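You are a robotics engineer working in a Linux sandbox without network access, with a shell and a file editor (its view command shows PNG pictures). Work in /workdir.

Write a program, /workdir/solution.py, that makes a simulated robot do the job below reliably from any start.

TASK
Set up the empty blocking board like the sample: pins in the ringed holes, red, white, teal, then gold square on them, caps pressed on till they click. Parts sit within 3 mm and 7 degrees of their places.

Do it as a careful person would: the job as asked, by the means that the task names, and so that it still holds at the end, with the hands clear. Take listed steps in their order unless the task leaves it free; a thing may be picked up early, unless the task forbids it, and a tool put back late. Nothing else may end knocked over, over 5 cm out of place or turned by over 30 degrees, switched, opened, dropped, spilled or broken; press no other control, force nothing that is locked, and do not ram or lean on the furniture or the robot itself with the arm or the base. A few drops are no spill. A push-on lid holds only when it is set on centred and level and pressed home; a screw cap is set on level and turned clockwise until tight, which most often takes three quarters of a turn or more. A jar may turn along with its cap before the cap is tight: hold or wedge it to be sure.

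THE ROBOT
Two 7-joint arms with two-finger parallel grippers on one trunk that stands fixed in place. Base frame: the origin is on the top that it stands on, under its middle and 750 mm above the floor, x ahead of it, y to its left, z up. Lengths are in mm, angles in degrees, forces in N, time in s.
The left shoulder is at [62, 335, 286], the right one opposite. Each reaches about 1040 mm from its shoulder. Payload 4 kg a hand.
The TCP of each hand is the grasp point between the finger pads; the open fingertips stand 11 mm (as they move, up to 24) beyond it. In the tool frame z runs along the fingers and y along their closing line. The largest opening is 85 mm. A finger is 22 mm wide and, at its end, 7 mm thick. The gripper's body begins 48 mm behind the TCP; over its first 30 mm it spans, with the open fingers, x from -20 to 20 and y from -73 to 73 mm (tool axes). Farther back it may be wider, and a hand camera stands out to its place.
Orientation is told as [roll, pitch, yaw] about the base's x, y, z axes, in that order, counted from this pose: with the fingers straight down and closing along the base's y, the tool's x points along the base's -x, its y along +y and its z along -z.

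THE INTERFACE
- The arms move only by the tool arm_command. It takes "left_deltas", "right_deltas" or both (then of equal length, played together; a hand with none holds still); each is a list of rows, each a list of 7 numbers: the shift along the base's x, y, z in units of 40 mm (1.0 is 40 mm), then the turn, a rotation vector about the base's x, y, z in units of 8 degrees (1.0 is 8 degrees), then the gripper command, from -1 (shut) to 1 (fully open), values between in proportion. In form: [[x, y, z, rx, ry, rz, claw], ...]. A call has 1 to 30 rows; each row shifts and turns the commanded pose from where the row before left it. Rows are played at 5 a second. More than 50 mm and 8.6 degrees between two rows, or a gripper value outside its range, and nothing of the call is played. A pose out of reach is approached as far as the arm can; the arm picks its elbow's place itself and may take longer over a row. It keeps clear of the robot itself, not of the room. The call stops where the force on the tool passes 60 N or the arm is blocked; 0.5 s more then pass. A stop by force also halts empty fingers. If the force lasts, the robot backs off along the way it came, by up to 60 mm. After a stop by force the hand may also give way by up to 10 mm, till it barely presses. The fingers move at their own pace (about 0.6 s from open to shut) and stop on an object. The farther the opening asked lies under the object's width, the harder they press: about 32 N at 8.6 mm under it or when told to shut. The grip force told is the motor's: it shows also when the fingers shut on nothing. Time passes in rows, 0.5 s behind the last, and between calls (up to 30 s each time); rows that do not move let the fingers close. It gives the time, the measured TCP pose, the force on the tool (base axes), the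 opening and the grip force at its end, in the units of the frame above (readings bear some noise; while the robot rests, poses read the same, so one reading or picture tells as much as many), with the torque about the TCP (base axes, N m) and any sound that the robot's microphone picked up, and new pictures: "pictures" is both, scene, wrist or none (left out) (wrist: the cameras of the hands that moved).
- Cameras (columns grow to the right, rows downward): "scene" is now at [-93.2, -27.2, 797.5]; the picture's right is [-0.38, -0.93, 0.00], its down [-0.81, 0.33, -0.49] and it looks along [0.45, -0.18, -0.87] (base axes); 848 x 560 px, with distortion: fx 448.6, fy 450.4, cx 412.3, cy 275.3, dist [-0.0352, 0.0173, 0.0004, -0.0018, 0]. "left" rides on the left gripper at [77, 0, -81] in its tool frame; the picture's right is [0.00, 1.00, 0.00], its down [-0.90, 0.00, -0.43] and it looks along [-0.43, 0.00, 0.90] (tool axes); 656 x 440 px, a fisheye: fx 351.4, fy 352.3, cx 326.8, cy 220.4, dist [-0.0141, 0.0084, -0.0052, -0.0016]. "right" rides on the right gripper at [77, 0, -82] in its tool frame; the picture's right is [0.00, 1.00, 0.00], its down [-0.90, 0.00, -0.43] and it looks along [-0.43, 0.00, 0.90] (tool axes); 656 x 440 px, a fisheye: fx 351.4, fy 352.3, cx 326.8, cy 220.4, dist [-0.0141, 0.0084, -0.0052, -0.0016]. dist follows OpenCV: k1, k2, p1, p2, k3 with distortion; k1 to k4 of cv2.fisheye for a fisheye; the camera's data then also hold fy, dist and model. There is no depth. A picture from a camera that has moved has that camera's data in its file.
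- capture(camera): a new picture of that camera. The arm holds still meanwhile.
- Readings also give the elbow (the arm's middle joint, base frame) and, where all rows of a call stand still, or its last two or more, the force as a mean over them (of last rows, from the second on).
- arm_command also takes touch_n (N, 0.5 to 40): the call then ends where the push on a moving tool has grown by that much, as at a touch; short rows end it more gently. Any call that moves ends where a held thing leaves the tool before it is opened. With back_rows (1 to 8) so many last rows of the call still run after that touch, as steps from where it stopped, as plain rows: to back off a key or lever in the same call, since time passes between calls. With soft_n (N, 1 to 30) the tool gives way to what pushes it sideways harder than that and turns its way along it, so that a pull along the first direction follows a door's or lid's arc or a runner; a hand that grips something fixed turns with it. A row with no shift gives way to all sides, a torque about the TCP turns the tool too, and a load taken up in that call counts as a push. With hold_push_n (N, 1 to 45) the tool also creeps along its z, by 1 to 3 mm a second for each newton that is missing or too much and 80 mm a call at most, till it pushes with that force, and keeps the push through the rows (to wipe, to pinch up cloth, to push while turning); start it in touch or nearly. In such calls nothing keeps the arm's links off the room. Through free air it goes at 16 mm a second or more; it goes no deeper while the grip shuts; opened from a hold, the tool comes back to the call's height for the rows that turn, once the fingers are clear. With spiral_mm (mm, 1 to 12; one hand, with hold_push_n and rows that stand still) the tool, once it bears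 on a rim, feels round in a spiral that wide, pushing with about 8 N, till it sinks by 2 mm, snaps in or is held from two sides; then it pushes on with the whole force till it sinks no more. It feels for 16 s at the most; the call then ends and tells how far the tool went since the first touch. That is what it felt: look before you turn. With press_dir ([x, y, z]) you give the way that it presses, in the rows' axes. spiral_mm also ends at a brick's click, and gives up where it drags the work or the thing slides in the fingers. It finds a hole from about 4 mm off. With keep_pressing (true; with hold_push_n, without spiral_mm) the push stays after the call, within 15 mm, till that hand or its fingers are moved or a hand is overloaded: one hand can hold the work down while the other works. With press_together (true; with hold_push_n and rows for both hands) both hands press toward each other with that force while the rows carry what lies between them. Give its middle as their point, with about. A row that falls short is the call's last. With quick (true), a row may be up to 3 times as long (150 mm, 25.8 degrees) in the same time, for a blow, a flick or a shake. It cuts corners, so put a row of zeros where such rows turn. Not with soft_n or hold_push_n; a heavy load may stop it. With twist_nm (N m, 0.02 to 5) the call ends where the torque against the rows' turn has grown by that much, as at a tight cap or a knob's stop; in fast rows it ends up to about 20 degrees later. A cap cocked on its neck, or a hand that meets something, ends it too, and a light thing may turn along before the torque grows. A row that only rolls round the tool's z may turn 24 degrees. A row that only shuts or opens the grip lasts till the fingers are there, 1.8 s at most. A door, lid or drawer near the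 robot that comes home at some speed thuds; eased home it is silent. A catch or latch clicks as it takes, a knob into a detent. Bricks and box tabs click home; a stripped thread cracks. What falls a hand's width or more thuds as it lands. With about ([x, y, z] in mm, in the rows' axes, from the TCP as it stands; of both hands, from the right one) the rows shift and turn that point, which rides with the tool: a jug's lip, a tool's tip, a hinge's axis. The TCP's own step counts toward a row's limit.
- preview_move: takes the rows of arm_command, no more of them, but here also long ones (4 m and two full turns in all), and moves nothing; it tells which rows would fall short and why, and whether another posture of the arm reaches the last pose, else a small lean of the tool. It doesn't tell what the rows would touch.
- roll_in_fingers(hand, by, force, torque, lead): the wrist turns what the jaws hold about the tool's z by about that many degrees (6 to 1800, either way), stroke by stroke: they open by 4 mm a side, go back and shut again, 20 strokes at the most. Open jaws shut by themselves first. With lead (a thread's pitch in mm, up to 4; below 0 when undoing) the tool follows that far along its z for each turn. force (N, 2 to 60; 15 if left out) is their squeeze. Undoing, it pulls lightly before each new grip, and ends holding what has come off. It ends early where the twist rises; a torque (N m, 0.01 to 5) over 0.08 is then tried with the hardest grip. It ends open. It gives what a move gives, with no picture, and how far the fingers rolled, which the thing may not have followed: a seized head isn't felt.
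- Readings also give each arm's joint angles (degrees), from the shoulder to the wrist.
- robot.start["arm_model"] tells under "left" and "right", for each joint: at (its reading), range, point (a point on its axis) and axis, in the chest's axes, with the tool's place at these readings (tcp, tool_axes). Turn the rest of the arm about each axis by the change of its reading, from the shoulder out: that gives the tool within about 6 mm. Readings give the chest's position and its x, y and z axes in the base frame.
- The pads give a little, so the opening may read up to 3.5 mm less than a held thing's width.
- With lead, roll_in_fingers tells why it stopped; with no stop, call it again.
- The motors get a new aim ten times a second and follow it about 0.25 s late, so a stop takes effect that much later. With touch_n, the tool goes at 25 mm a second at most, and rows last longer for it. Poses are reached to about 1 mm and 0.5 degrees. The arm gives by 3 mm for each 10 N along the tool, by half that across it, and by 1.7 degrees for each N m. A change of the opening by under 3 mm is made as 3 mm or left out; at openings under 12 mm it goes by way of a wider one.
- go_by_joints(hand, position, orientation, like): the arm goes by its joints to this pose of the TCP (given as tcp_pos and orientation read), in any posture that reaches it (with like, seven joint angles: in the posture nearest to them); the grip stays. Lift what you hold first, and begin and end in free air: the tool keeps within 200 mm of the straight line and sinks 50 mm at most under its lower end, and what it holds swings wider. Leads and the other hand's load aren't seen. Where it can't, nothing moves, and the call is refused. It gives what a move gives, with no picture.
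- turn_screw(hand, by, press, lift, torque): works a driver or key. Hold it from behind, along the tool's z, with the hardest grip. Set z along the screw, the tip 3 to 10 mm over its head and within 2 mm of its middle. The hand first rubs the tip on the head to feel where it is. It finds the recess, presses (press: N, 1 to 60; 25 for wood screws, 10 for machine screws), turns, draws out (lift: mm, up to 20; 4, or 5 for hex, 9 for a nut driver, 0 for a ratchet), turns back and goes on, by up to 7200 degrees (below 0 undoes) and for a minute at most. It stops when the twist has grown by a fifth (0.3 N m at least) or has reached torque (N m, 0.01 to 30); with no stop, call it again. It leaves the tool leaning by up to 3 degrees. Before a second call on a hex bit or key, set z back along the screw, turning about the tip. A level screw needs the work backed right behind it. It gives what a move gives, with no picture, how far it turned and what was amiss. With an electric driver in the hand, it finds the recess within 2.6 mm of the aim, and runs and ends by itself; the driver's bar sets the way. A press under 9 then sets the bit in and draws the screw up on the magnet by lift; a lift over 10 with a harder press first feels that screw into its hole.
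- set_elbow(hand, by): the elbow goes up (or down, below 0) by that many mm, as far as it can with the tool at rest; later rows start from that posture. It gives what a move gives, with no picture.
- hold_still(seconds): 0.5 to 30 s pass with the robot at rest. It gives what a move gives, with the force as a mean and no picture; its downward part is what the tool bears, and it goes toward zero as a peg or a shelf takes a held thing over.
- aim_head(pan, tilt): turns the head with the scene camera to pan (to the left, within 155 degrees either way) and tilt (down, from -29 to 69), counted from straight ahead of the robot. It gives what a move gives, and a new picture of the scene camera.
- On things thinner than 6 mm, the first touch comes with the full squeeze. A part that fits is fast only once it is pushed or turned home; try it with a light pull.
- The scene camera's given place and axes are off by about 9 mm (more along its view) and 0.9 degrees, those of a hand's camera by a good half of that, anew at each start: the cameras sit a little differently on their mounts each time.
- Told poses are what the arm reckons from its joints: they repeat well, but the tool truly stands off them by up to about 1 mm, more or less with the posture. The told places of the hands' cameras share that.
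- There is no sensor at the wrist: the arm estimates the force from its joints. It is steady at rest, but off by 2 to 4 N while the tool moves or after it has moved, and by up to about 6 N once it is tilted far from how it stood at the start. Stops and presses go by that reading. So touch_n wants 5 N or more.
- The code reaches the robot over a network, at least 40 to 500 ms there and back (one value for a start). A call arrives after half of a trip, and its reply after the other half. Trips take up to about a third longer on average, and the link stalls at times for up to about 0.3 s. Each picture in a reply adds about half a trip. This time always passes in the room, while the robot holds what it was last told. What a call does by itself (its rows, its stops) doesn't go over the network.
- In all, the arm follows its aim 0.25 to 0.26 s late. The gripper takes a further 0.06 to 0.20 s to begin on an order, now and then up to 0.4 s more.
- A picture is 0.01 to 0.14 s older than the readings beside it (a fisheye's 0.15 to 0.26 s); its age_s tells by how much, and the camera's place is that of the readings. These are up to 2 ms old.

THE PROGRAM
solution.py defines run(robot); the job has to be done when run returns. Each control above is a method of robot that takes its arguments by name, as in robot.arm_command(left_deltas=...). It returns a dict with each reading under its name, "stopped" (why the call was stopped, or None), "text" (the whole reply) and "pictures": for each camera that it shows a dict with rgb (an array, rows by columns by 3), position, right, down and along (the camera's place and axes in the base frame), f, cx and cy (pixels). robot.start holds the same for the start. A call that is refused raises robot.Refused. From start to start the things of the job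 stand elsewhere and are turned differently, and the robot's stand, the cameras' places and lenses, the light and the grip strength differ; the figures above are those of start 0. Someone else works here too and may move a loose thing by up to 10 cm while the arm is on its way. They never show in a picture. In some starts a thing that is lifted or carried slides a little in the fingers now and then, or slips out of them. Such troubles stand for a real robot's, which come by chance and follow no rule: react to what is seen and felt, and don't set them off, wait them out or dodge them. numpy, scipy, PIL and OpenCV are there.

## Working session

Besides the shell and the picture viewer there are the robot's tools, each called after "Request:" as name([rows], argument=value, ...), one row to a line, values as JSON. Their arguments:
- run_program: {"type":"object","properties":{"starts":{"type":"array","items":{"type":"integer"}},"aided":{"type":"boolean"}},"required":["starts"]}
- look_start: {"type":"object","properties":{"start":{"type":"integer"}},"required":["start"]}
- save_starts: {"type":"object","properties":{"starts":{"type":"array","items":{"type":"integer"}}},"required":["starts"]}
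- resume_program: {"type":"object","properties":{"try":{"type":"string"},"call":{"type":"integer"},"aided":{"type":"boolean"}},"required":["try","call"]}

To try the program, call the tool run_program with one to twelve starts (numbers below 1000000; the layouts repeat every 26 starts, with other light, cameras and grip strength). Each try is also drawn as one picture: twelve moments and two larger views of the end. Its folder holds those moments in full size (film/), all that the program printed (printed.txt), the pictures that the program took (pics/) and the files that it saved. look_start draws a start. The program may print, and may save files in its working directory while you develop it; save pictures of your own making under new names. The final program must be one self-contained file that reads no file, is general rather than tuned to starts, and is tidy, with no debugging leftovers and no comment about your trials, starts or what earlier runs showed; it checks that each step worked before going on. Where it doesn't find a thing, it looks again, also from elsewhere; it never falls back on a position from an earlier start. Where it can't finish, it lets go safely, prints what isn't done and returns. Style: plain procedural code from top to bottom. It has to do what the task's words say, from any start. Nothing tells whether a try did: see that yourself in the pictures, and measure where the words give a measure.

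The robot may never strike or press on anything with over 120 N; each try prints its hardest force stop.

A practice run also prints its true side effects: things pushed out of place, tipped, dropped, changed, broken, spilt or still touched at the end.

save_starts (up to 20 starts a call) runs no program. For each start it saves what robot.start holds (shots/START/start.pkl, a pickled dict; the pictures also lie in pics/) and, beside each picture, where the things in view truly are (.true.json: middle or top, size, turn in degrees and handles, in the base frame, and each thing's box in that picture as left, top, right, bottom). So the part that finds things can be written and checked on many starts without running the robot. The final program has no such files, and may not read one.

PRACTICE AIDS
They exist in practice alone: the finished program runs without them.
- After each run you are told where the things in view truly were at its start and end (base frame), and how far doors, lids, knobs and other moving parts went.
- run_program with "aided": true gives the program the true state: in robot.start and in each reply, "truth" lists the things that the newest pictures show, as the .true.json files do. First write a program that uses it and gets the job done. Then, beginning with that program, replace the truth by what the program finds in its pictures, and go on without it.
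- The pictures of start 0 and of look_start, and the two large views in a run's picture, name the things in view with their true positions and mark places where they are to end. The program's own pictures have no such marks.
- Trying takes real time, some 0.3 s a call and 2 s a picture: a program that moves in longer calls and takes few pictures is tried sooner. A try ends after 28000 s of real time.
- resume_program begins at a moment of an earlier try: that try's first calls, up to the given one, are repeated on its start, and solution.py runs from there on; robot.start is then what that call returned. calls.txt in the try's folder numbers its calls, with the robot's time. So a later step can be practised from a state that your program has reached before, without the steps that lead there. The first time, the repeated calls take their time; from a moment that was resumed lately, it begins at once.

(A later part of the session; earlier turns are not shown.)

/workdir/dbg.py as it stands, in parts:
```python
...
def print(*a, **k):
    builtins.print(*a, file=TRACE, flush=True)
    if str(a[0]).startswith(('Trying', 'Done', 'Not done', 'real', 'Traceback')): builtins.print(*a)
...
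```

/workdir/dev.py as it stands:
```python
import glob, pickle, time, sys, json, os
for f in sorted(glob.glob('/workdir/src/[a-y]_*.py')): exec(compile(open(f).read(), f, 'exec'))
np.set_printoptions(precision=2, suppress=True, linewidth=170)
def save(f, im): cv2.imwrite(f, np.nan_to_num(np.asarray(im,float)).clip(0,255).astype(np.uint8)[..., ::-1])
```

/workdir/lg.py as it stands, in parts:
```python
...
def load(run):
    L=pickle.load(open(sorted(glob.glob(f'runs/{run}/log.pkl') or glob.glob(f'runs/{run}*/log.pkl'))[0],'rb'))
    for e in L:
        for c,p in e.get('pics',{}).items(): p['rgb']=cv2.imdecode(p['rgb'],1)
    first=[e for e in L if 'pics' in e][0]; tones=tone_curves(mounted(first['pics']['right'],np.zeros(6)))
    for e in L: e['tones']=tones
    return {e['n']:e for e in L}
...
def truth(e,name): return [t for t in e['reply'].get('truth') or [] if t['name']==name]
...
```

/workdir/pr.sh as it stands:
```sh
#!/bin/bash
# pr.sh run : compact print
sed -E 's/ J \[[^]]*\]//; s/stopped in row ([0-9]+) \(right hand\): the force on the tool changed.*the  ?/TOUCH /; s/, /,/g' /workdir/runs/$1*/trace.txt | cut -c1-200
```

Request:
run_program(starts=[209,230,5,301,302,303,304,305,306,307,308,309], aided=true)

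```text
start 209: the program ran to its end; ended at 763 s after 428 calls; force stops 0; side effects: none; picture: runs/019_start209/film.png
truly, at the start (base frame, mm): blocking board middle [401.0, -162.0, 11.0], turned 23.0 degrees; blocking pin middle [506.0, -68.0, 36.0], turned 31.0 degrees; blocking pin middle [545.0, -45.0, 36.0], turned 31.0 degrees; blocking pin middle [583.0, -22.0, 36.0], turned 31.0 degrees; blocking pin middle [622.0, 2.0, 36.0], turned 31.0 degrees; granny square middle [232.0, -386.0, 19.0], turned 60.0 degrees; granny square middle [355.0, -354.0, 19.0], turned 60.0 degrees; granny square middle [310.0, -432.0, 19.0], turned 60.0 degrees; granny square middle [277.0, -309.0, 19.0], turned 60.0 degrees; pin cap middle [447.0, -299.0, 7.0], turned 66.0 degrees; pin cap middle [436.0, -18.0, 7.0], turned -99.0 degrees; pin cap middle [672.0, 66.0, 7.0], turned -5.0 degrees; pin cap middle [702.0, -29.0, 7.0], turned -80.0 degrees; pin rack middle [564.0, -33.0, 10.0], turned 31.0 degrees; drying stand middle [294.0, -370.0, 8.0], turned 60.0 degrees; rubber stamp middle [382.0, 28.0, 39.0], turned 45.0 degrees
truly, at the end (base frame, mm): blocking board middle [401.0, -162.0, 11.0], turned 23.0 degrees; blocking pin middle [426.0, -173.0, 38.0], turned 31.0 degrees; blocking pin middle [391.0, -187.0, 38.0], turned 31.0 degrees; blocking pin middle [412.0, -137.0, 38.0], turned 31.0 degrees; blocking pin middle [377.0, -152.0, 38.0], turned 31.0 degrees; granny square middle [402.0, -162.0, 25.0], turned 23.0 degrees; granny square middle [402.0, -162.0, 31.0], turned 113.0 degrees; granny square middle [402.0, -162.0, 37.0], turned 112.0 degrees; granny square middle [402.0, -162.0, 43.0], turned 22.0 degrees; pin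 cap middle [412.0, -137.0, 69.0], turned 111.0 degrees; pin cap middle [377.0, -152.0, 69.0], turned 111.0 degrees; pin cap middle [391.0, -187.0, 69.0], turned 143.0 degrees; pin cap middle [426.0, -173.0, 69.0], turned 145.0 degrees; zero key middle [260.0, -72.0, 25.0], slid to -0.0 (shut 0.0, open 2.0); count key middle [232.0, -100.0, 25.0], slid to -0.0 (shut 0.0, open 2.0); rubber stamp middle [382.0, 28.0, 39.0], turned 45.0 degrees
truly, parts that move: press ram slides from 0 (shut) to 24 (open) mm: -0 at the start, -0 to -0 on the way, -0 at the end; zero key slides from 0 (shut) to 2 (open) mm: -0 at the start, -0 to -0 on the way, -0 at the end; count key slides from 0 (shut) to 2 (open) mm: -0 at the start, -0 to -0 on the way, -0 at the end; kitchen scale tare button slides from 0 (shut) to 2 (open) mm: -0 at the start, -0 to -0 on the way, -0 at the end
Trying again: the cap no longer lies there.
Done: the board is set up like the sample.
real 1375

start 230: the program ran to its end; ended at 1109 s after 625 calls; force stops 0; side effects: none; picture: runs/019_start230/film.png
truly, at the start (base frame, mm): blocking board middle [396.0, -236.0, 11.0], turned 141.0 degrees; blocking pin middle [506.0, -82.0, 36.0], turned 46.0 degrees; blocking pin middle [537.0, -50.0, 36.0], turned 46.0 degrees; blocking pin middle [568.0, -17.0, 36.0], turned 46.0 degrees; blocking pin middle [599.0, 16.0, 36.0], turned 46.0 degrees; granny square middle [185.0, -381.0, 19.0], turned 64.0 degrees; granny square middle [306.0, -340.0, 19.0], turned 64.0 degrees; granny square middle [266.0, -421.0, 19.0], turned 64.0 degrees; granny square middle [225.0, -300.0, 19.0], turned 64.0 degrees; pin cap middle [470.0, -121.0, 7.0], turned -151.0 degrees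; pin cap middle [282.0, -123.0, 7.0], turned 151.0 degrees; pin cap middle [644.0, -96.0, 7.0], turned 47.0 degrees; pin cap middle [714.0, -6.0, 7.0], turned 69.0 degrees; pin rack middle [552.0, -33.0, 10.0], turned 46.0 degrees; rubber stamp middle [382.0, 28.0, 39.0], turned 45.0 degrees; kitchen scale tare button middle [559.0, 197.0, 19.0], slid to -0.0 (shut 0.0, open 2.0)
truly, at the end (base frame, mm): blocking board middle [396.0, -236.0, 11.0], turned 141.0 degrees; blocking pin middle [399.0, -263.0, 38.0], turned 36.0 degrees; blocking pin middle [423.0, -233.0, 38.0], turned 46.0 degrees; blocking pin middle [369.0, -239.0, 38.0], turned 46.0 degrees; blocking pin middle [393.0, -209.0, 38.0], turned 46.0 degrees; granny square middle [396.0, -235.0, 25.0], turned 50.0 degrees; granny square middle [397.0, -237.0, 31.0], turned 141.0 degrees; granny square middle [397.0, -237.0, 37.0], turned 141.0 degrees; granny square middle [397.0, -236.0, 43.0], turned 52.0 degrees; pin cap middle [426.0, -210.0, 31.0], turned -24.0 degrees; pin cap middle [555.0, -39.0, 29.0], turned -52.0 degrees; pin cap middle [425.0, -233.0, 69.0], turned 134.0 degrees; pin cap middle [399.0, -263.0, 70.0], turned 140.0 degrees; zero key middle [260.0, -72.0, 25.0], slid to -0.0 (shut 0.0, open 2.0); count key middle [232.0, -100.0, 25.0], slid to -0.0 (shut 0.0, open 2.0); row counter middle [233.0, -78.0, 12.0], turned 45.0 degrees
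truly, parts that move: kitchen scale tare button slides from 0 (shut) to 2 (open) mm: -0 at the start, -0 to -0 on the way, -0 at the end; press lever turns from 0 (shut) to 65 (open) degrees: -0 at the start, -0 to -0 on the way, -0 at the end; zero key slides from 0 (shut) to 2 (open) mm: -0 at the start, -0 to -0 on the way, -0 at the end; count key slides from 0 (shut) to 2 (open) mm: -0 at the start, -0 to -0 on the way, -0 at the end
Trying again: the cap is not in the hand.
Trying again: the cap is not in the hand.
Trying again: the cap is no longer on its pin.
Trying again: no loose cap was found.
Trying again: no loose cap was found.
Trying again: no loose cap was found.
Trying again: no loose cap was found.
Trying again: no loose cap was found.
Trying again: no loose cap was found.
Trying again: no loose cap was found.
Not done: cap 3, cap 4 (no loose cap was found).
real 1866

start 5: the program ran to its end; ended at 726 s after 413 calls; force stops 0; side effects: none; picture: runs/019_start5/film.png
truly, at the start (base frame, mm): blocking board middle [365.0, -173.0, 11.0], turned -84.0 degrees; blocking pin middle [494.0, -103.0, 36.0], turned 22.0 degrees; blocking pin middle [535.0, -86.0, 36.0], turned 22.0 degrees; blocking pin middle [577.0, -69.0, 36.0], turned 22.0 degrees; blocking pin middle [618.0, -52.0, 36.0], turned 22.0 degrees; granny square middle [175.0, -372.0, 19.0], turned 56.0 degrees; granny square middle [299.0, -346.0, 19.0], turned 56.0 degrees; granny square middle [250.0, -421.0, 19.0], turned 56.0 degrees; granny square middle [224.0, -297.0, 19.0], turned 56.0 degrees; pin cap middle [733.0, 20.0, 7.0], turned -78.0 degrees; pin cap middle [634.0, 33.0, 7.0], turned 9.0 degrees; pin cap middle [524.0, 86.0, 7.0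], turned 10.0 degrees; pin cap middle [674.0, 1.0, 7.0], turned 139.0 degrees; drying stand middle [237.0, -359.0, 8.0], turned 56.0 degrees; kitchen scale tare button middle [559.0, 197.0, 19.0], slid to -0.0 (shut 0.0, open 2.0); rubber stamp middle [382.0, 28.0, 39.0], turned 45.0 degrees
truly, at the end (base frame, mm): blocking board middle [365.0, -174.0, 11.0], turned -84.0 degrees; blocking pin middle [386.0, -191.0, 38.0], turned 22.0 degrees; blocking pin middle [348.0, -194.0, 38.0], turned 22.0 degrees; blocking pin middle [382.0, -153.0, 38.0], turned 22.0 degrees; blocking pin middle [344.0, -157.0, 38.0], turned 22.0 degrees; granny square middle [365.0, -174.0, 25.0], turned 6.0 degrees; granny square middle [365.0, -174.0, 31.0], turned 6.0 degrees; granny square middle [365.0, -174.0, 37.0], turned 6.0 degrees; granny square middle [365.0, -173.0, 43.0], turned 6.0 degrees; pin cap middle [382.0, -153.0, 70.0], turned 111.0 degrees; pin cap middle [386.0, -191.0, 69.0], turned 145.0 degrees; pin cap middle [344.0, -157.0, 69.0], turned 96.0 degrees; pin cap middle [348.0, -194.0, 69.0], turned 146.0 degrees; zero key middle [260.0, -72.0, 25.0], slid to -0.0 (shut 0.0, open 2.0); count key middle [232.0, -100.0, 25.0], slid to -0.0 (shut 0.0, open 2.0); row counter middle [233.0, -78.0, 12.0], turned 45.0 degrees
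truly, parts that move: kitchen scale tare button slides from 0 (shut) to 2 (open) mm: -0 at the start, -0 to -0 on the way, -0 at the end; press lever turns from 0 (shut) to 65 (open) degrees: -0 at the start, -0 to -0 on the way, -0 at the end; zero key slides from 0 (shut) to 2 (open) mm: -0 at the start, -0 to -0 on the way, -0 at the end; count key slides from 0 (shut) to 2 (open) mm: -0 at the start, -0 to -0 on the way, -0 at the end
Not done: a cap does not show on its pin.
real 1395

start 301: the program ran to its end; ended at 543 s after 368 calls; force stops 0; side effects: none; picture: runs/019_start301/film.png
truly, at the start (base frame, mm): blocking board middle [394.0, -153.0, 11.0], turned -18.0 degrees; blocking pin middle [538.0, -73.0, 36.0], turned 49.0 degrees; blocking pin middle [567.0, -39.0, 36.0], turned 49.0 degrees; blocking pin middle [597.0, -6.0, 36.0], turned 49.0 degrees; blocking pin middle [627.0, 28.0, 36.0], turned 49.0 degrees; granny square middle [241.0, -367.0, 19.0], turned 52.0 degrees; granny square middle [367.0, -351.0, 19.0], turned 52.0 degrees; granny square middle [312.0, -422.0, 19.0], turned 52.0 degrees; granny square middle [296.0, -296.0, 19.0], turned 52.0 degrees; pin cap middle [439.0, -307.0, 7.0], turned 107.0 degrees; pin cap middle [444.0, -17.0, 7.0], turned 9.0 degrees; pin cap middle [639.0, -71.0, 7.0], turned -3.0 degrees; pin cap middle [498.0, -114.0, 7.0], turned 1.0 degrees; drying stand middle [304.0, -359.0, 8.0], turned 52.0 degrees; pin rack middle [582.0, -22.0, 10.0], turned 49.0 degrees; rubber stamp middle [382.0, 28.0, 39.0], turned 45.0 degrees
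truly, at the end (base frame, mm): blocking board middle [394.0, -153.0, 11.0], turned -18.0 degrees; blocking pin middle [406.0, -177.0, 38.0], turned 49.0 degrees; blocking pin middle [418.0, -141.0, 38.0], turned 49.0 degrees; blocking pin middle [370.0, -165.0, 38.0], turned 47.0 degrees; blocking pin middle [382.0, -129.0, 38.0], turned 64.0 degrees; granny square middle [395.0, -153.0, 25.0], turned -18.0 degrees; granny square middle [395.0, -153.0, 31.0], turned 73.0 degrees; granny square middle [394.0, -153.0, 37.0], turned -17.0 degrees; granny square middle [395.0, -153.0, 43.0], turned -17.0 degrees; pin cap middle [382.0, -129.0, 70.0], turned 111.0 degrees; pin cap middle [370.0, -165.0, 70.0], turned 121.0 degrees; pin cap middle [406.0, -177.0, 69.0], turned 148.0 degrees; pin cap middle [418.0, -141.0, 69.0], turned 144.0 degrees; zero key middle [260.0, -72.0, 25.0], slid to -0.0 (shut 0.0, open 2.0); count key middle [232.0, -100.0, 25.0], slid to -0.0 (shut 0.0, open 2.0); rubber stamp middle [382.0, 28.0, 39.0], turned 45.0 degrees
truly, parts that move: press lever turns from 0 (shut) to 65 (open) degrees: -0 at the start, -0 to -0 on the way, -0 at the end; zero key slides from 0 (shut) to 2 (open) mm: -0 at the start, -0 to -0 on the way, -0 at the end; count key slides from 0 (shut) to 2 (open) mm: -0 at the start, -0 to -0 on the way, -0 at the end; kitchen scale tare button slides from 0 (shut) to 2 (open) mm: -0 at the start, -0 to -0 on the way, -0 at the end
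Done: the board is set up like the sample.
real 1025

start 302: the program ran to its end; ended at 872 s after 478 calls; force stops 0; side effects: none; picture: runs/019_start302/film.png
truly, at the start (base frame, mm): blocking board middle [504.0, -214.0, 11.0], turned 24.0 degrees; blocking pin middle [484.0, -67.0, 36.0], turned 45.0 degrees; blocking pin middle [516.0, -35.0, 36.0], turned 45.0 degrees; blocking pin middle [547.0, -3.0, 36.0], turned 45.0 degrees; blocking pin middle [579.0, 29.0, 36.0], turned 45.0 degrees; granny square middle [253.0, -332.0, 19.0], turned 30.0 degrees; granny square middle [376.0, -364.0, 19.0], turned 30.0 degrees; granny square middle [299.0, -410.0, 19.0], turned 30.0 degrees; granny square middle [331.0, -287.0, 19.0], turned 30.0 degrees; pin cap middle [726.0, -58.0, 7.0], turned 171.0 degrees; pin cap middle [636.0, -37.0, 7.0], turned -5.0 degrees; pin cap middle [617.0, -158.0, 7.0], turned 92.0 degrees; pin cap middle [405.0, -266.0, 7.0], turned 76.0 degrees; rubber stamp middle [382.0, 28.0, 39.0], turned 45.0 degrees; drying stand middle [315.0, -348.0, 8.0], turned 30.0 degrees; zero key middle [260.0, -72.0, 25.0], slid to -0.0 (shut 0.0, open 2.0)
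truly, at the end (base frame, mm): blocking board middle [506.0, -214.0, 11.0], turned 24.0 degrees; blocking pin middle [531.0, -224.0, 38.0], turned 45.0 degrees; blocking pin middle [496.0, -239.0, 38.0], turned 45.0 degrees; blocking pin middle [515.0, -189.0, 38.0], turned 45.0 degrees; blocking pin middle [481.0, -205.0, 38.0], turned 45.0 degrees; granny square middle [506.0, -213.0, 25.0], turned 24.0 degrees; granny square middle [506.0, -215.0, 31.0], turned 24.0 degrees; granny square middle [506.0, -214.0, 37.0], turned -66.0 degrees; granny square middle [506.0, -214.0, 43.0], turned -66.0 degrees; pin cap middle [515.0, -189.0, 69.0], turned 85.0 degrees; pin cap middle [531.0, -224.0, 69.0], turned 132.0 degrees; pin cap middle [496.0, -239.0, 69.0], turned 140.0 degrees; pin cap middle [481.0, -205.0, 69.0], turned 138.0 degrees; pin rack middle [530.0, -20.0, 10.0], turned 45.0 degrees; rubber stamp middle [382.0, 28.0, 39.0], turned 45.0 degrees; drying stand middle [315.0, -348.0, 8.0], turned 30.0 degrees
truly, parts that move: zero key slides from 0 (shut) to 2 (open) mm: -0 at the start, -0 to -0 on the way, -0 at the end; count key slides from 0 (shut) to 2 (open) mm: -0 at the start, -0 to -0 on the way, -0 at the end; kitchen scale tare button slides from 0 (shut) to 2 (open) mm: -0 at the start, -0 to -0 on the way, -0 at the end; press lever turns from 0 (shut) to 65 (open) degrees: -0 at the start, -0 to -0 on the way, -0 at the end
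Trying again: the pin met no bottom.
Done: the board is set up like the sample.
real 1511

start 303: the program ran to its end; ended at 1355 s after 744 calls; force stops 0; side effects: none; picture: runs/019_start303/film.png
truly, at the start (base frame, mm): blocking board middle [369.0, -174.0, 11.0], turned 52.0 degrees; blocking pin middle [492.0, -42.0, 36.0], turned 16.0 degrees; blocking pin middle [535.0, -29.0, 36.0], turned 16.0 degrees; blocking pin middle [578.0, -17.0, 36.0], turned 16.0 degrees; blocking pin middle [621.0, -4.0, 36.0], turned 16.0 degrees; granny square middle [197.0, -329.0, 19.0], turned 33.0 degrees; granny square middle [321.0, -355.0, 19.0], turned 33.0 degrees; granny square middle [245.0, -404.0, 19.0], turned 33.0 degrees; granny square middle [272.0, -280.0, 19.0], turned 33.0 degrees; pin cap middle [625.0, -144.0, 7.0], turned 96.0 degrees; pin cap middle [428.0, -280.0, 7.0], turned -170.0 degrees; pin cap middle [481.0, -267.0, 7.0], turned 174.0 degrees; pin cap middle [462.0, -137.0, 7.0], turned 89.0 degrees; rubber stamp middle [382.0, 28.0, 39.0], turned 45.0 degrees; zero key middle [260.0, -72.0, 25.0], slid to -0.0 (shut 0.0, open 2.0); count key middle [232.0, -100.0, 25.0], slid to -0.0 (shut 0.0, open 2.0)
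truly, at the end (base frame, mm): blocking board middle [369.0, -174.0, 11.0], turned 52.0 degrees; blocking pin middle [353.0, -174.0, 25.0], turned 30.0 degrees; blocking pin middle [396.0, -170.0, 38.0], turned 18.0 degrees; blocking pin middle [343.0, -177.0, 38.0], turned 19.0 degrees; blocking pin middle [366.0, -147.0, 38.0], turned 19.0 degrees; granny square middle [369.0, -173.0, 29.0], turned 141.0 degrees; granny square middle [369.0, -173.0, 35.0], turned 53.0 degrees; granny square middle [371.0, -173.0, 41.0], turned 143.0 degrees; granny square middle [371.0, -173.0, 47.0], turned 53.0 degrees; pin cap middle [390.0, -187.0, 58.0], turned 133.0 degrees; pin cap middle [344.0, -241.0, 9.0], turned 167.0 degrees; pin cap middle [373.0, -157.0, 56.0], turned 74.0 degrees; pin cap middle [376.0, -197.0, 60.0], turned 94.0 degrees; drying stand middle [259.0, -342.0, 8.0], turned 33.0 degrees; count key middle [232.0, -100.0, 25.0], slid to -0.0 (shut 0.0, open 2.0); zero key middle [260.0, -72.0, 25.0], slid to -0.0 (shut 0.0, open 2.0)
truly, parts that move: zero key slides from 0 (shut) to 2 (open) mm: -0 at the start, -0 to -0 on the way, -0 at the end; count key slides from 0 (shut) to 2 (open) mm: -0 at the start, -0 to -0 on the way, -0 at the end; press ram slides from 0 (shut) to 24 (open) mm: -0 at the start, -0 to -0 on the way, -0 at the end; kitchen scale tare button slides from 0 (shut) to 2 (open) mm: -0 at the start, -0 to -0 on the way, -0 at the end
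Trying again: the cap is no longer on its pin.
Trying again: the cap did not go into its place.
Trying again: the cap did not go into its place.
Trying again: the cap is no longer on its pin.
Trying again: the cap did not go into its place.
Trying again: the cap is no longer on its pin.
Trying again: the cap is no longer on its pin.
Not done: cap 1, cap 2, cap 3, cap 4 (the fingers did not get round the cap).
real 2685

start 304: the program ran to its end; ended at 912 s after 531 calls; force stops 0; side effects: none; picture: runs/019_start304/film.png
truly, at the start (base frame, mm): blocking board middle [430.0, -234.0, 11.0], turned -97.0 degrees; blocking pin middle [539.0, -130.0, 36.0], turned 78.0 degrees; blocking pin middle [548.0, -86.0, 36.0], turned 78.0 degrees; blocking pin middle [558.0, -42.0, 36.0], turned 78.0 degrees; blocking pin middle [568.0, 2.0, 36.0], turned 78.0 degrees; granny square middle [204.0, -329.0, 19.0], turned 26.0 degrees; granny square middle [324.0, -371.0, 19.0], turned 26.0 degrees; granny square middle [243.0, -410.0, 19.0], turned 26.0 degrees; granny square middle [286.0, -290.0, 19.0], turned 26.0 degrees; pin cap middle [601.0, -164.0, 7.0], turned 110.0 degrees; pin cap middle [647.0, 95.0, 7.0], turned 149.0 degrees; pin cap middle [578.0, -205.0, 7.0], turned -106.0 degrees; pin cap middle [398.0, 93.0, 7.0], turned -116.0 degrees; rubber stamp middle [382.0, 28.0, 39.0], turned 45.0 degrees; kitchen scale middle [460.0, 219.0, 9.0], turned 45.0 degrees; kitchen scale tare button middle [559.0, 197.0, 19.0], slid to -0.0 (shut 0.0, open 2.0)
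truly, at the end (base frame, mm): blocking board middle [430.0, -234.0, 11.0], turned -97.0 degrees; blocking pin middle [447.0, -255.0, 38.0], turned 77.0 degrees; blocking pin middle [451.0, -217.0, 38.0], turned 77.0 degrees; blocking pin middle [409.0, -251.0, 38.0], turned 77.0 degrees; blocking pin middle [414.0, -213.0, 38.0], turned 77.0 degrees; granny square middle [431.0, -234.0, 25.0], turned 83.0 degrees; granny square middle [431.0, -234.0, 31.0], turned -7.0 degrees; granny square middle [431.0, -234.0, 37.0], turned -6.0 degrees; granny square middle [431.0, -234.0, 43.0], turned -7.0 degrees; pin cap middle [447.0, -255.0, 69.0], turned 100.0 degrees; pin cap middle [452.0, -217.0, 69.0], turned 98.0 degrees; pin cap middle [409.0, -250.0, 70.0], turned 97.0 degrees; pin cap middle [414.0, -213.0, 69.0], turned 129.0 degrees; pin rack middle [553.0, -63.0, 10.0], turned 78.0 degrees; zero key middle [260.0, -72.0, 25.0], slid to -0.0 (shut 0.0, open 2.0); count key middle [232.0, -100.0, 25.0], slid to -0.0 (shut 0.0, open 2.0)
truly, parts that move: kitchen scale tare button slides from 0 (shut) to 2 (open) mm: -0 at the start, -0 to -0 on the way, -0 at the end; zero key slides from 0 (shut) to 2 (open) mm: -0 at the start, -0 to -0 on the way, -0 at the end; count key slides from 0 (shut) to 2 (open) mm: -0 at the start, -0 to -0 on the way, -0 at the end; press lever turns from 0 (shut) to 65 (open) degrees: -0 at the start, -0 to -0 on the way, -0 at the end
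Trying again: there is no place on the rack for the cap.
Trying again: there is no place on the rack for the cap.
Done: the board is set up like the sample.
real 1677

start 305: the program ran to its end; ended at 755 s after 494 calls; force stops 0; side effects: none; picture: runs/019_start305/film.png
truly, at the start (base frame, mm): blocking board middle [441.0, -250.0, 11.0], turned 139.0 degrees; blocking pin middle [536.0, -120.0, 36.0], turned 82.0 degrees; blocking pin middle [542.0, -75.0, 36.0], turned 82.0 degrees; blocking pin middle [549.0, -31.0, 36.0], turned 82.0 degrees; blocking pin middle [555.0, 14.0, 36.0], turned 82.0 degrees; granny square middle [189.0, -344.0, 19.0], turned 63.0 degrees; granny square middle [310.0, -304.0, 19.0], turned 63.0 degrees; granny square middle [270.0, -384.0, 19.0], turned 63.0 degrees; granny square middle [229.0, -263.0, 19.0], turned 63.0 degrees; pin cap middle [369.0, -85.0, 7.0], turned -32.0 degrees; pin cap middle [590.0, -171.0, 7.0], turned -40.0 degrees; pin cap middle [465.0, 25.0, 7.0], turned 178.0 degrees; pin cap middle [478.0, -157.0, 7.0], turned -131.0 degrees; rubber stamp middle [382.0, 28.0, 39.0], turned 45.0 degrees; zero key middle [260.0, -72.0, 25.0], slid to -0.0 (shut 0.0, open 2.0); count key middle [232.0, -100.0, 25.0], slid to -0.0 (shut 0.0, open 2.0)
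truly, at the end (base frame, mm): blocking board middle [441.0, -250.0, 11.0], turned 139.0 degrees; blocking pin middle [468.0, -248.0, 38.0], turned 108.0 degrees; blocking pin middle [443.0, -277.0, 38.0], turned 70.0 degrees; blocking pin middle [440.0, -223.0, 38.0], turned 108.0 degrees; blocking pin middle [414.0, -252.0, 38.0], turned 82.0 degrees; granny square middle [442.0, -250.0, 25.0], turned -41.0 degrees; granny square middle [442.0, -250.0, 31.0], turned 139.0 degrees; granny square middle [442.0, -250.0, 37.0], turned 139.0 degrees; granny square middle [442.0, -249.0, 43.0], turned 139.0 degrees; pin cap middle [440.0, -223.0, 69.0], turned 129.0 degrees; pin cap middle [414.0, -252.0, 69.0], turned 131.0 degrees; pin cap middle [443.0, -277.0, 69.0], turned 134.0 degrees; pin cap middle [468.0, -248.0, 69.0], turned 149.0 degrees; pin rack middle [545.0, -54.0, 10.0], turned 82.0 degrees; drying stand middle [250.0, -324.0, 8.0], turned 63.0 degrees; zero key middle [260.0, -72.0, 25.0], slid to -0.0 (shut 0.0, open 2.0)
truly, parts that move: zero key slides from 0 (shut) to 2 (open) mm: -0 at the start, -0 to -0 on the way, -0 at the end; count key slides from 0 (shut) to 2 (open) mm: -0 at the start, -0 to -0 on the way, -0 at the end; press ram slides from 0 (shut) to 24 (open) mm: -0 at the start, -0 to -0 on the way, -0 at the end; kitchen scale tare button slides from 0 (shut) to 2 (open) mm: -0 at the start, -0 to -0 on the way, -0 at the end; press lever turns from 0 (shut) to 65 (open) degrees: -0 at the start, -0 to -0 on the way, -0 at the end
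Trying again: the cap is not in the hand.
Trying again: the fingers did not get round the cap.
Trying again: the fingers did not get round the cap.
Trying again: the fingers did not get round the cap.
Done: the board is set up like the sample.
real 1414

start 306: the program ran to its end; ended at 627 s after 393 calls; force stops 0; side effects: none; picture: runs/019_start306/film.png
truly, at the start (base frame, mm): blocking board middle [371.0, -150.0, 11.0], turned 57.0 degrees; blocking pin middle [491.0, -116.0, 36.0], turned 34.0 degrees; blocking pin middle [528.0, -90.0, 36.0], turned 34.0 degrees; blocking pin middle [565.0, -65.0, 36.0], turned 34.0 degrees; blocking pin middle [603.0, -39.0, 36.0], turned 34.0 degrees; granny square middle [232.0, -413.0, 19.0], turned 80.0 degrees; granny square middle [337.0, -340.0, 19.0], turned 80.0 degrees; granny square middle [321.0, -429.0, 19.0], turned 80.0 degrees; granny square middle [248.0, -324.0, 19.0], turned 80.0 degrees; pin cap middle [319.0, -32.0, 7.0], turned 7.0 degrees; pin cap middle [610.0, -172.0, 7.0], turned -85.0 degrees; pin cap middle [463.0, -251.0, 7.0], turned 36.0 degrees; pin cap middle [519.0, -203.0, 7.0], turned 94.0 degrees; drying stand middle [284.0, -377.0, 8.0], turned 80.0 degrees; pin rack middle [547.0, -78.0, 10.0], turned 34.0 degrees; rubber stamp middle [382.0, 28.0, 39.0], turned 45.0 degrees
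truly, at the end (base frame, mm): blocking board middle [371.0, -151.0, 11.0], turned 57.0 degrees; blocking pin middle [376.0, -177.0, 38.0], turned 35.0 degrees; blocking pin middle [397.0, -145.0, 38.0], turned 34.0 degrees; blocking pin middle [344.0, -156.0, 38.0], turned 35.0 degrees; blocking pin middle [365.0, -124.0, 38.0], turned 34.0 degrees; granny square middle [371.0, -150.0, 25.0], turned 57.0 degrees; granny square middle [371.0, -150.0, 31.0], turned 147.0 degrees; granny square middle [371.0, -150.0, 37.0], turned 147.0 degrees; granny square middle [371.0, -150.0, 43.0], turned 56.0 degrees; pin cap middle [365.0, -124.0, 69.0], turned 116.0 degrees; pin cap middle [376.0, -177.0, 70.0], turned 104.0 degrees; pin cap middle [344.0, -156.0, 69.0], turned 123.0 degrees; pin cap middle [397.0, -145.0, 69.0], turned 153.0 degrees; zero key middle [260.0, -72.0, 25.0], slid to -0.0 (shut 0.0, open 2.0); count key middle [232.0, -100.0, 25.0], slid to -0.0 (shut 0.0, open 2.0); row counter middle [233.0, -78.0, 12.0], turned 45.0 degrees
truly, parts that move: press lever turns from 0 (shut) to 65 (open) degrees: -0 at the start, -0 to -0 on the way, -0 at the end; zero key slides from 0 (shut) to 2 (open) mm: -0 at the start, -0 to -0 on the way, -0 at the end; count key slides from 0 (shut) to 2 (open) mm: -0 at the start, -0 to -0 on the way, -0 at the end; kitchen scale tare button slides from 0 (shut) to 2 (open) mm: -0 at the start, -0 to -0 on the way, -0 at the end
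Not done: the top square does not show in its place.
real 1151

start 307: the program ran to its end; ended at 742 s after 405 calls; force stops 0; side effects: none; picture: runs/019_start307/film.png
truly, at the start (base frame, mm): blocking board middle [381.0, -189.0, 11.0], turned -162.0 degrees; blocking pin middle [531.0, -107.0, 36.0], turned 59.0 degrees; blocking pin middle [554.0, -68.0, 36.0], turned 59.0 degrees; blocking pin middle [577.0, -29.0, 36.0], turned 59.0 degrees; blocking pin middle [600.0, 9.0, 36.0], turned 59.0 degrees; granny square middle [188.0, -323.0, 19.0], turned 39.0 degrees; granny square middle [315.0, -337.0, 19.0], turned 39.0 degrees; granny square middle [245.0, -394.0, 19.0], turned 39.0 degrees; granny square middle [259.0, -267.0, 19.0], turned 39.0 degrees; pin cap middle [505.0, -214.0, 7.0], turned -19.0 degrees; pin cap middle [387.0, -397.0, 7.0], turned -98.0 degrees; pin cap middle [444.0, 72.0, 7.0], turned -126.0 degrees; pin cap middle [709.0, -75.0, 7.0], turned 114.0 degrees; pin rack middle [565.0, -49.0, 10.0], turned 59.0 degrees; rubber stamp middle [382.0, 28.0, 39.0], turned 45.0 degrees; kitchen scale tare button middle [559.0, 197.0, 19.0], slid to -0.0 (shut 0.0, open 2.0)
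truly, at the end (base frame, mm): blocking board middle [382.0, -189.0, 11.0], turned -162.0 degrees; blocking pin middle [406.0, -201.0, 38.0], turned 60.0 degrees; blocking pin middle [370.0, -213.0, 38.0], turned 60.0 degrees; blocking pin middle [394.0, -165.0, 38.0], turned 59.0 degrees; blocking pin middle [358.0, -177.0, 38.0], turned 59.0 degrees; granny square middle [382.0, -189.0, 25.0], turned 108.0 degrees; granny square middle [383.0, -189.0, 31.0], turned 18.0 degrees; granny square middle [383.0, -189.0, 37.0], turned 18.0 degrees; granny square middle [383.0, -189.0, 43.0], turned 18.0 degrees; pin cap middle [370.0, -213.0, 70.0], turned 102.0 degrees; pin cap middle [394.0, -165.0, 69.0], turned 111.0 degrees; pin cap middle [358.0, -177.0, 70.0], turned 109.0 degrees; pin cap middle [406.0, -201.0, 69.0], turned 145.0 degrees; zero key middle [260.0, -72.0, 25.0], slid to -0.0 (shut 0.0, open 2.0); count key middle [232.0, -100.0, 25.0], slid to -0.0 (shut 0.0, open 2.0); row counter middle [233.0, -78.0, 12.0], turned 45.0 degrees
truly, parts that move: kitchen scale tare button slides from 0 (shut) to 2 (open) mm: -0 at the start, -0 to -0 on the way, -0 at the end; zero key slides from 0 (shut) to 2 (open) mm: -0 at the start, -0 to -0 on the way, -0 at the end; count key slides from 0 (shut) to 2 (open) mm: -0 at the start, -0 to -0 on the way, -0 at the end
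Done: the board is set up like the sample.
real 1289

start 308: the program ran to its end; ended at 756 s after 412 calls; force stops 0; side effects: none; picture: runs/019_start308/film.png
truly, at the start (base frame, mm): blocking board middle [396.0, -236.0, 11.0], turned 141.0 degrees; blocking pin middle [506.0, -82.0, 36.0], turned 46.0 degrees; blocking pin middle [537.0, -50.0, 36.0], turned 46.0 degrees; blocking pin middle [568.0, -17.0, 36.0], turned 46.0 degrees; blocking pin middle [599.0, 16.0, 36.0], turned 46.0 degrees; granny square middle [185.0, -381.0, 19.0], turned 64.0 degrees; granny square middle [306.0, -340.0, 19.0], turned 64.0 degrees; granny square middle [266.0, -421.0, 19.0], turned 64.0 degrees; granny square middle [225.0, -300.0, 19.0], turned 64.0 degrees; pin cap middle [470.0, -121.0, 7.0], turned -151.0 degrees; pin cap middle [282.0, -123.0, 7.0], turned 151.0 degrees; pin cap middle [644.0, -96.0, 7.0], turned 47.0 degrees; pin cap middle [714.0, -6.0, 7.0], turned 69.0 degrees; pin rack middle [552.0, -33.0, 10.0], turned 46.0 degrees; rubber stamp middle [382.0, 28.0, 39.0], turned 45.0 degrees; kitchen scale tare button middle [559.0, 197.0, 19.0], slid to -0.0 (shut 0.0, open 2.0)
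truly, at the end (base frame, mm): blocking board middle [396.0, -236.0, 11.0], turned 141.0 degrees; blocking pin middle [398.0, -263.0, 38.0], turned 46.0 degrees; blocking pin middle [422.0, -234.0, 38.0], turned 46.0 degrees; blocking pin middle [369.0, -239.0, 38.0], turned 46.0 degrees; blocking pin middle [393.0, -210.0, 38.0], turned 46.0 degrees; granny square middle [396.0, -237.0, 25.0], turned 51.0 degrees; granny square middle [396.0, -237.0, 31.0], turned 141.0 degrees; granny square middle [396.0, -236.0, 37.0], turned 141.0 degrees; granny square middle [396.0, -236.0, 43.0], turned 51.0 degrees; pin cap middle [422.0, -234.0, 69.0], turned 124.0 degrees; pin cap middle [393.0, -210.0, 70.0], turned 134.0 degrees; pin cap middle [398.0, -263.0, 69.0], turned 137.0 degrees; pin cap middle [369.0, -239.0, 69.0], turned 100.0 degrees; zero key middle [260.0, -72.0, 25.0], slid to -0.0 (shut 0.0, open 2.0); count key middle [232.0, -100.0, 25.0], slid to -0.0 (shut 0.0, open 2.0); row counter middle [233.0, -78.0, 12.0], turned 45.0 degrees
truly, parts that move: kitchen scale tare button slides from 0 (shut) to 2 (open) mm: -0 at the start, -0 to -0 on the way, -0 at the end; zero key slides from 0 (shut) to 2 (open) mm: -0 at the start, -0 to -0 on the way, -0 at the end; count key slides from 0 (shut) to 2 (open) mm: -0 at the start, -0 to -0 on the way, -0 at the end
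Done: the board is set up like the sample.
real 1308

start 309: the program ran to its end; ended at 610 s after 416 calls; force stops 0; side effects: none; picture: runs/019_start309/film.png
truly, at the start (base frame, mm): blocking board middle [415.0, -233.0, 11.0], turned 114.0 degrees; blocking pin middle [466.0, -96.0, 36.0], turned 51.0 degrees; blocking pin middle [494.0, -62.0, 36.0], turned 51.0 degrees; blocking pin middle [523.0, -27.0, 36.0], turned 51.0 degrees; blocking pin middle [551.0, 8.0, 36.0], turned 51.0 degrees; granny square middle [234.0, -349.0, 19.0], turned 39.0 degrees; granny square middle [360.0, -363.0, 19.0], turned 39.0 degrees; granny square middle [290.0, -419.0, 19.0], turned 39.0 degrees; granny square middle [304.0, -293.0, 19.0], turned 39.0 degrees; pin cap middle [642.0, -77.0, 7.0], turned -130.0 degrees; pin cap middle [659.0, -24.0, 7.0], turned -139.0 degrees; pin cap middle [516.0, -180.0, 7.0], turned -66.0 degrees; pin cap middle [589.0, -190.0, 7.0], turned 5.0 degrees; pin rack middle [509.0, -44.0, 10.0], turned 51.0 degrees; rubber stamp middle [382.0, 28.0, 39.0], turned 45.0 degrees; drying stand middle [297.0, -356.0, 8.0], turned 39.0 degrees
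truly, at the end (base frame, mm): blocking board middle [416.0, -232.0, 11.0], turned 114.0 degrees; blocking pin middle [441.0, -242.0, 38.0], turned 51.0 degrees; blocking pin middle [406.0, -257.0, 38.0], turned 51.0 degrees; blocking pin middle [426.0, -207.0, 38.0], turned 51.0 degrees; blocking pin middle [391.0, -223.0, 38.0], turned 51.0 degrees; granny square middle [417.0, -232.0, 25.0], turned 115.0 degrees; granny square middle [416.0, -232.0, 31.0], turned 24.0 degrees; granny square middle [417.0, -232.0, 37.0], turned 24.0 degrees; granny square middle [417.0, -232.0, 43.0], turned 24.0 degrees; pin cap middle [406.0, -257.0, 69.0], turned 98.0 degrees; pin cap middle [426.0, -207.0, 69.0], turned 99.0 degrees; pin cap middle [441.0, -242.0, 69.0], turned 133.0 degrees; pin cap middle [391.0, -223.0, 69.0], turned 135.0 degrees; zero key middle [260.0, -72.0, 25.0], slid to -0.0 (shut 0.0, open 2.0); pin rack middle [509.0, -44.0, 10.0], turned 51.0 degrees; drying stand middle [297.0, -356.0, 8.0], turned 39.0 degrees
truly, parts that move: press lever turns from 0 (shut) to 65 (open) degrees: -0 at the start, -0 to -0 on the way, -0 at the end; zero key slides from 0 (shut) to 2 (open) mm: -0 at the start, -0 to -0 on the way, -0 at the end; count key slides from 0 (shut) to 2 (open) mm: -0 at the start, -0 to -0 on the way, -0 at the end; kitchen scale tare button slides from 0 (shut) to 2 (open) mm: -0 at the start, -0 to -0 on the way, -0 at the end
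Done: the board is set up like the sample.
real 1140
```

```bash
cd /workdir; cat > pinh.py <<'E'
from lg import *
# pinh.py run name n0 n1 : truth of things in pictures
L=load(sys.argv[1]); name=sys.argv[2]
for n,e in L.items():
    if int(sys.argv[3])<=n<=int(sys.argv[4]) and 'pics' in e:
        print(n,e['who'][-3:-1],' '.join('%s t%d y%d'%(np.array(t['centre'],int).tolist(),t['tilt'],t['yaw']) for t in truth(e,name)))
E
./pr.sh 019_start303 | awk '/take_pin/{f=1} f' | head -52 | cut -c1-150; python3 pinh.py 019_start303 'blocking pin' 30 140
```

```text
  #39 set_pin/take_pin/travel t 68.2 [491.3,-41.5,98.0] [0.0,0.2,106.5] F [-1.7,-2.2,-0.1] w 30.5 0.1   
  #40 take_pin/close_in/feel t 70.0 [490.9,-41.7,69.8] [0.0,0.2,106.5] F [1.1,-0.9,0.3] w 30.5 0.1   
  #41 take_pin/take/grip t 71.5 [490.9,-41.7,69.7] [0.0,0.2,106.5] F [1.1,-0.9,0.3] w 5.9 30.4   
  #42 set_pin/take_pin t 72.8 [490.9,-41.1,94.4] [0.0,0.2,106.5] F [-1.4,0.1,-2.0] w 5.9 29.7   
  #44 set_pin/view_board/travel t 76.0 [352.6,-119.3,151.1] [-0.1,0.1,106.4] F [0.2,-1.3,-1.2] w 5.9 30.0   
  #45 capture set_pin/view_board/look
in hand [-0.   -0.12  0.  ]
  #46 set_pin t 78.0 [373.0,-202.1,147.7] [-0.1,-0.1,106.4] F [-2.1,-1.3,-0.7] w 5.9 29.8   
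  #47 set_pin/thread t 80.0 [372.8,-201.6,100.5] [-0.1,0.0,106.4] F [-1.7,1.6,-2.2] w 5.9 30.2   
  #48 set_pin/thread/feel t 81.8 [373.3,-200.9,95.4] [-0.1,0.0,106.4] F [-3.3,-0.3,-0.2] w 5.9 29.6 TOUCH  
thread [0. 0.] True 8.144526763263201 
  #49 set_pin/thread t 82.8 [372.8,-201.8,100.1] [-0.1,0.0,106.4] F [-0.6,0.2,-2.8] w 5.9 29.6   
  #50 set_pin/thread t 84.4 [373.6,-201.7,100.0] [-0.1,0.1,106.4] F [-0.7,-1.0,-3.6] w 5.9 29.9   
  #51 set_pin/thread/feel t 86.9 [374.1,-202.0,87.8] [-0.1,0.1,106.4] F [0.4,-0.8,0.9] w 5.9 30.0 TOUCH  
thread [1.3 0. ] True 0.5445267632631925 
  #52 set_pin/feel t 88.2 [374.3,-201.8,87.7] [-0.1,0.1,106.4] F [-0.3,0.2,1.2] w 5.9 29.8 TOUCH  
  #53 set_pin/release/grip t 89.4 [374.3,-201.8,87.7] [-0.1,0.0,106.4] F [-0.3,0.3,0.7] w 20.0 0.0   
  #54 set_pin/rise t 90.6 [373.8,-201.7,114.7] [-0.2,0.0,106.4] F [-2.2,0.0,-0.9] w 20.0 0.0   
  #57 find_rack/look_at/travel t 94.5 [546.2,7.8,114.4] [0.1,23.8,106.3] F [-1.6,0.4,0.3] w 30.0 0.0   
  #58 capture find_rack/look_at/look
rack 0.9944406151771545 [555.64 -22.81  20.    16.31] 0.884393063583815
  #60 set_pin/take_pin/travel t 98.2 [534.3,-29.1,98.1] [0.1,0.1,106.4] F [-1.4,-0.8,-2.2] w 30.0 0.0   
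  #61 take_pin/close_in/feel t 100.1 [534.7,-29.0,70.0] [0.1,0.1,106.4] F [-1.3,2.4,-1.2] w 30.0 0.1   
  #62 take_pin/take/grip t 101.5 [534.6,-29.1,70.0] [0.1,0.1,106.4] F [-1.3,2.4,-0.9] w 5.9 30.6   
  #63 set_pin/take_pin t 102.9 [534.0,-29.3,94.1] [0.1,0.1,106.4] F [-1.0,-2.0,1.5] w 5.9 30.1   
  #65 set_pin/view_board/travel t 106.4 [353.1,-118.8,152.0] [0.0,0.0,106.4] F [0.7,-2.0,2.3] w 5.9 30.2   
  #66 capture set_pin/view_board/look
in hand [-0.5  -0.25  0.  ]
  #67 set_pin t 108.2 [396.3,-171.8,147.9] [0.0,-0.1,106.4] F [-1.3,-2.2,-0.8] w 5.9 30.3   
  #68 set_pin/thread t 110.2 [396.2,-171.3,100.6] [0.0,0.0,106.4] F [-2.7,-1.9,-3.0] w 5.9 29.9   
  #69 set_pin/thread/feel t 113.2 [395.9,-171.2,79.7] [0.0,0.0,106.4] F [-2.3,-1.3,-0.6] w 5.9 30.2   
thread [0. 0.] False -7.845590148315196 
  #70 set_pin/feel t 115.3 [395.5,-171.3,72.0] [0.0,0.0,106.4] F [-1.5,-0.6,0.2] w 5.9 30.1 TOUCH  
  #71 set_pin/release/grip t 116.5 [395.4,-171.3,71.9] [0.0,0.0,106.4] F [-1.8,-0.7,-0.5] w 20.0 0.0   
  #72 set_pin/rise t 117.9 [395.9,-171.7,114.6] [-0.1,0.0,106.4] F [-0.9,-1.1,-1.4] w 20.0 0.0   
  #75 find_rack/look_at/travel t 121.5 [546.7,7.0,114.5] [0.0,23.7,106.0] F [-2.1,-0.4,-0.6] w 30.0 0.0   
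  #76 capture find_rack/look_at/look
rack 0.9819319248199463 [555.43 -22.93  20.    16.39] 0.8670520231213873
  #78 set_pin/take_pin/travel t 125.3 [577.3,-16.6,97.6] [0.0,-0.2,106.4] F [-1.5,0.2,0.5] w 30.0 0.1   
  #79 take_pin/close_in/feel t 127.2 [577.1,-16.7,69.9] [0.0,-0.2,106.4] F [-1.1,0.4,0.0] w 30.0 0.1   
  #80 take_pin/take/grip t 128.7 [577.2,-16.7,70.3] [0.0,-0.2,106.4] F [-0.9,0.5,0.3] w 5.9 30.3   
  #81 set_pin/take_pin t 130.1 [577.6,-16.1,94.3] [0.0,-0.2,106.4] F [0.5,0.5,1.5] w 5.9 30.1   
  #83 set_pin/view_board/travel t 133.8 [352.5,-118.9,152.5] [0.0,-0.2,106.4] F [0.0,-1.2,-1.8] w 5.9 30.4   
  #84 capture set_pin/view_board/look
in hand [-0.62 -0.38  0.  ]
  #85 set_pin t 135.5 [342.2,-178.5,148.3] [-0.1,-0.3,106.4] F [-1.7,0.4,-2.1] w 5.9 30.3   
  #86 set_pin/thread t 137.6 [342.2,-178.5,100.7] [0.0,-0.2,106.4] F [-0.5,0.5,0.8] w 5.9 29.6   
  #87 set_pin/thread/feel t 140.5 [342.5,-178.5,79.8] [0.0,-0.2,106.4] F [-1.1,0.2,0.7] w 5.9 30.7   
thread [0. 0.] False -8.074396494629099 
  #88 set_pin/feel t 142.8 [342.0,-178.1,72.3] [0.0,-0.2,106.4] F [-2.3,-0.3,0.9] w 5.9 30.0 TOUCH  
  #89 set_pin/release/grip t 144.0 [342.0,-178.1,72.2] [0.1,-0.1,106.4] F [-2.2,0.0,0.2] w 20.0 0.0   
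  #90 set_pin/rise t 145.4 [342.5,-178.6,114.8] [0.0,-0.2,106.4] F [-0.5,1.6,-1.9] w 20.0 0.0   
30 ['calibrate'] [492, -42, 36] t0 y16 [535, -29, 36] t0 y16 [578, -17, 36] t0 y16 [621, -4, 36] t0 y16
33 ['calibrate'] [492, -42, 36] t0 y16 [535, -29, 36] t0 y16 [578, -17, 36] t0 y16 [621, -4, 36] t0 y16
37 ['find_rack', 'look_at'] [492, -42, 36] t0 y16 [535, -29, 36] t0 y16 [578, -17, 36] t0 y16 [621, -4, 36] t0 y16
45 ['set_pin', 'view_board'] [353, -119, 117] t0 y16 [535, -29, 36] t0 y16 [578, -17, 36] t0 y16 [621, -4, 36] t0 y16
58 ['find_rack', 'look_at'] [358, -177, 25] t90 y32 [535, -29, 36] t0 y16 [578, -17, 36] t0 y16 [621, -4, 36] t0 y16
66 ['set_pin', 'view_board'] [358, -177, 25] t90 y32 [353, -119, 118] t0 y16 [578, -17, 36] t0 y16 [621, -4, 36] t0 y16
76 ['find_rack', 'look_at'] [358, -177, 25] t90 y32 [396, -171, 38] t0 y16 [578, -17, 36] t0 y16 [621, -4, 36] t0 y16
84 ['set_pin', 'view_board'] [358, -177, 25] t90 y32 [396, -171, 38] t0 y16 [353, -119, 118] t0 y16 [621, -4, 36] t0 y16
94 ['find_rack', 'look_at'] [358, -177, 25] t90 y32 [396, -171, 38] t0 y16 [342, -178, 38] t0 y16 [621, -4, 36] t0 y16
102 ['set_pin', 'view_board'] [358, -177, 25] t90 y32 [396, -171, 38] t0 y16 [342, -178, 38] t0 y16 [353, -119, 118] t0 y16
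112 ['find_square', 'look_at'] [358, -177, 25] t90 y32 [396, -171, 38] t0 y16 [342, -178, 38] t0 y16 [366, -148, 38] t0 y16
116 ['lay_square', 'take_square'] [358, -177, 25] t90 y32 [396, -171, 38] t0 y16 [342, -178, 38] t0 y16 [366, -148, 38] t0 y16
123 ['lay_square', 'view_board'] [358, -177, 25] t90 y32 [396, -171, 38] t0 y16 [342, -178, 38] t0 y16 [366, -148, 38] t0 y16
131 ['lay_square'] [358, -177, 25] t90 y32 [396, -171, 38] t0 y16 [342, -178, 38] t0 y16 [366, -148, 38] t0 y16
135 ['find_square', 'look_at'] [358, -177, 25] t90 y32 [396, -171, 38] t0 y16 [342, -178, 38] t0 y16 [366, -148, 38] t0 y16
140 ['lay_square', 'take_square'] [358, -177, 25] t90 y32 [396, -171, 38] t0 y16 [342, -178, 38] t0 y16 [366, -148, 38] t0 y16
```

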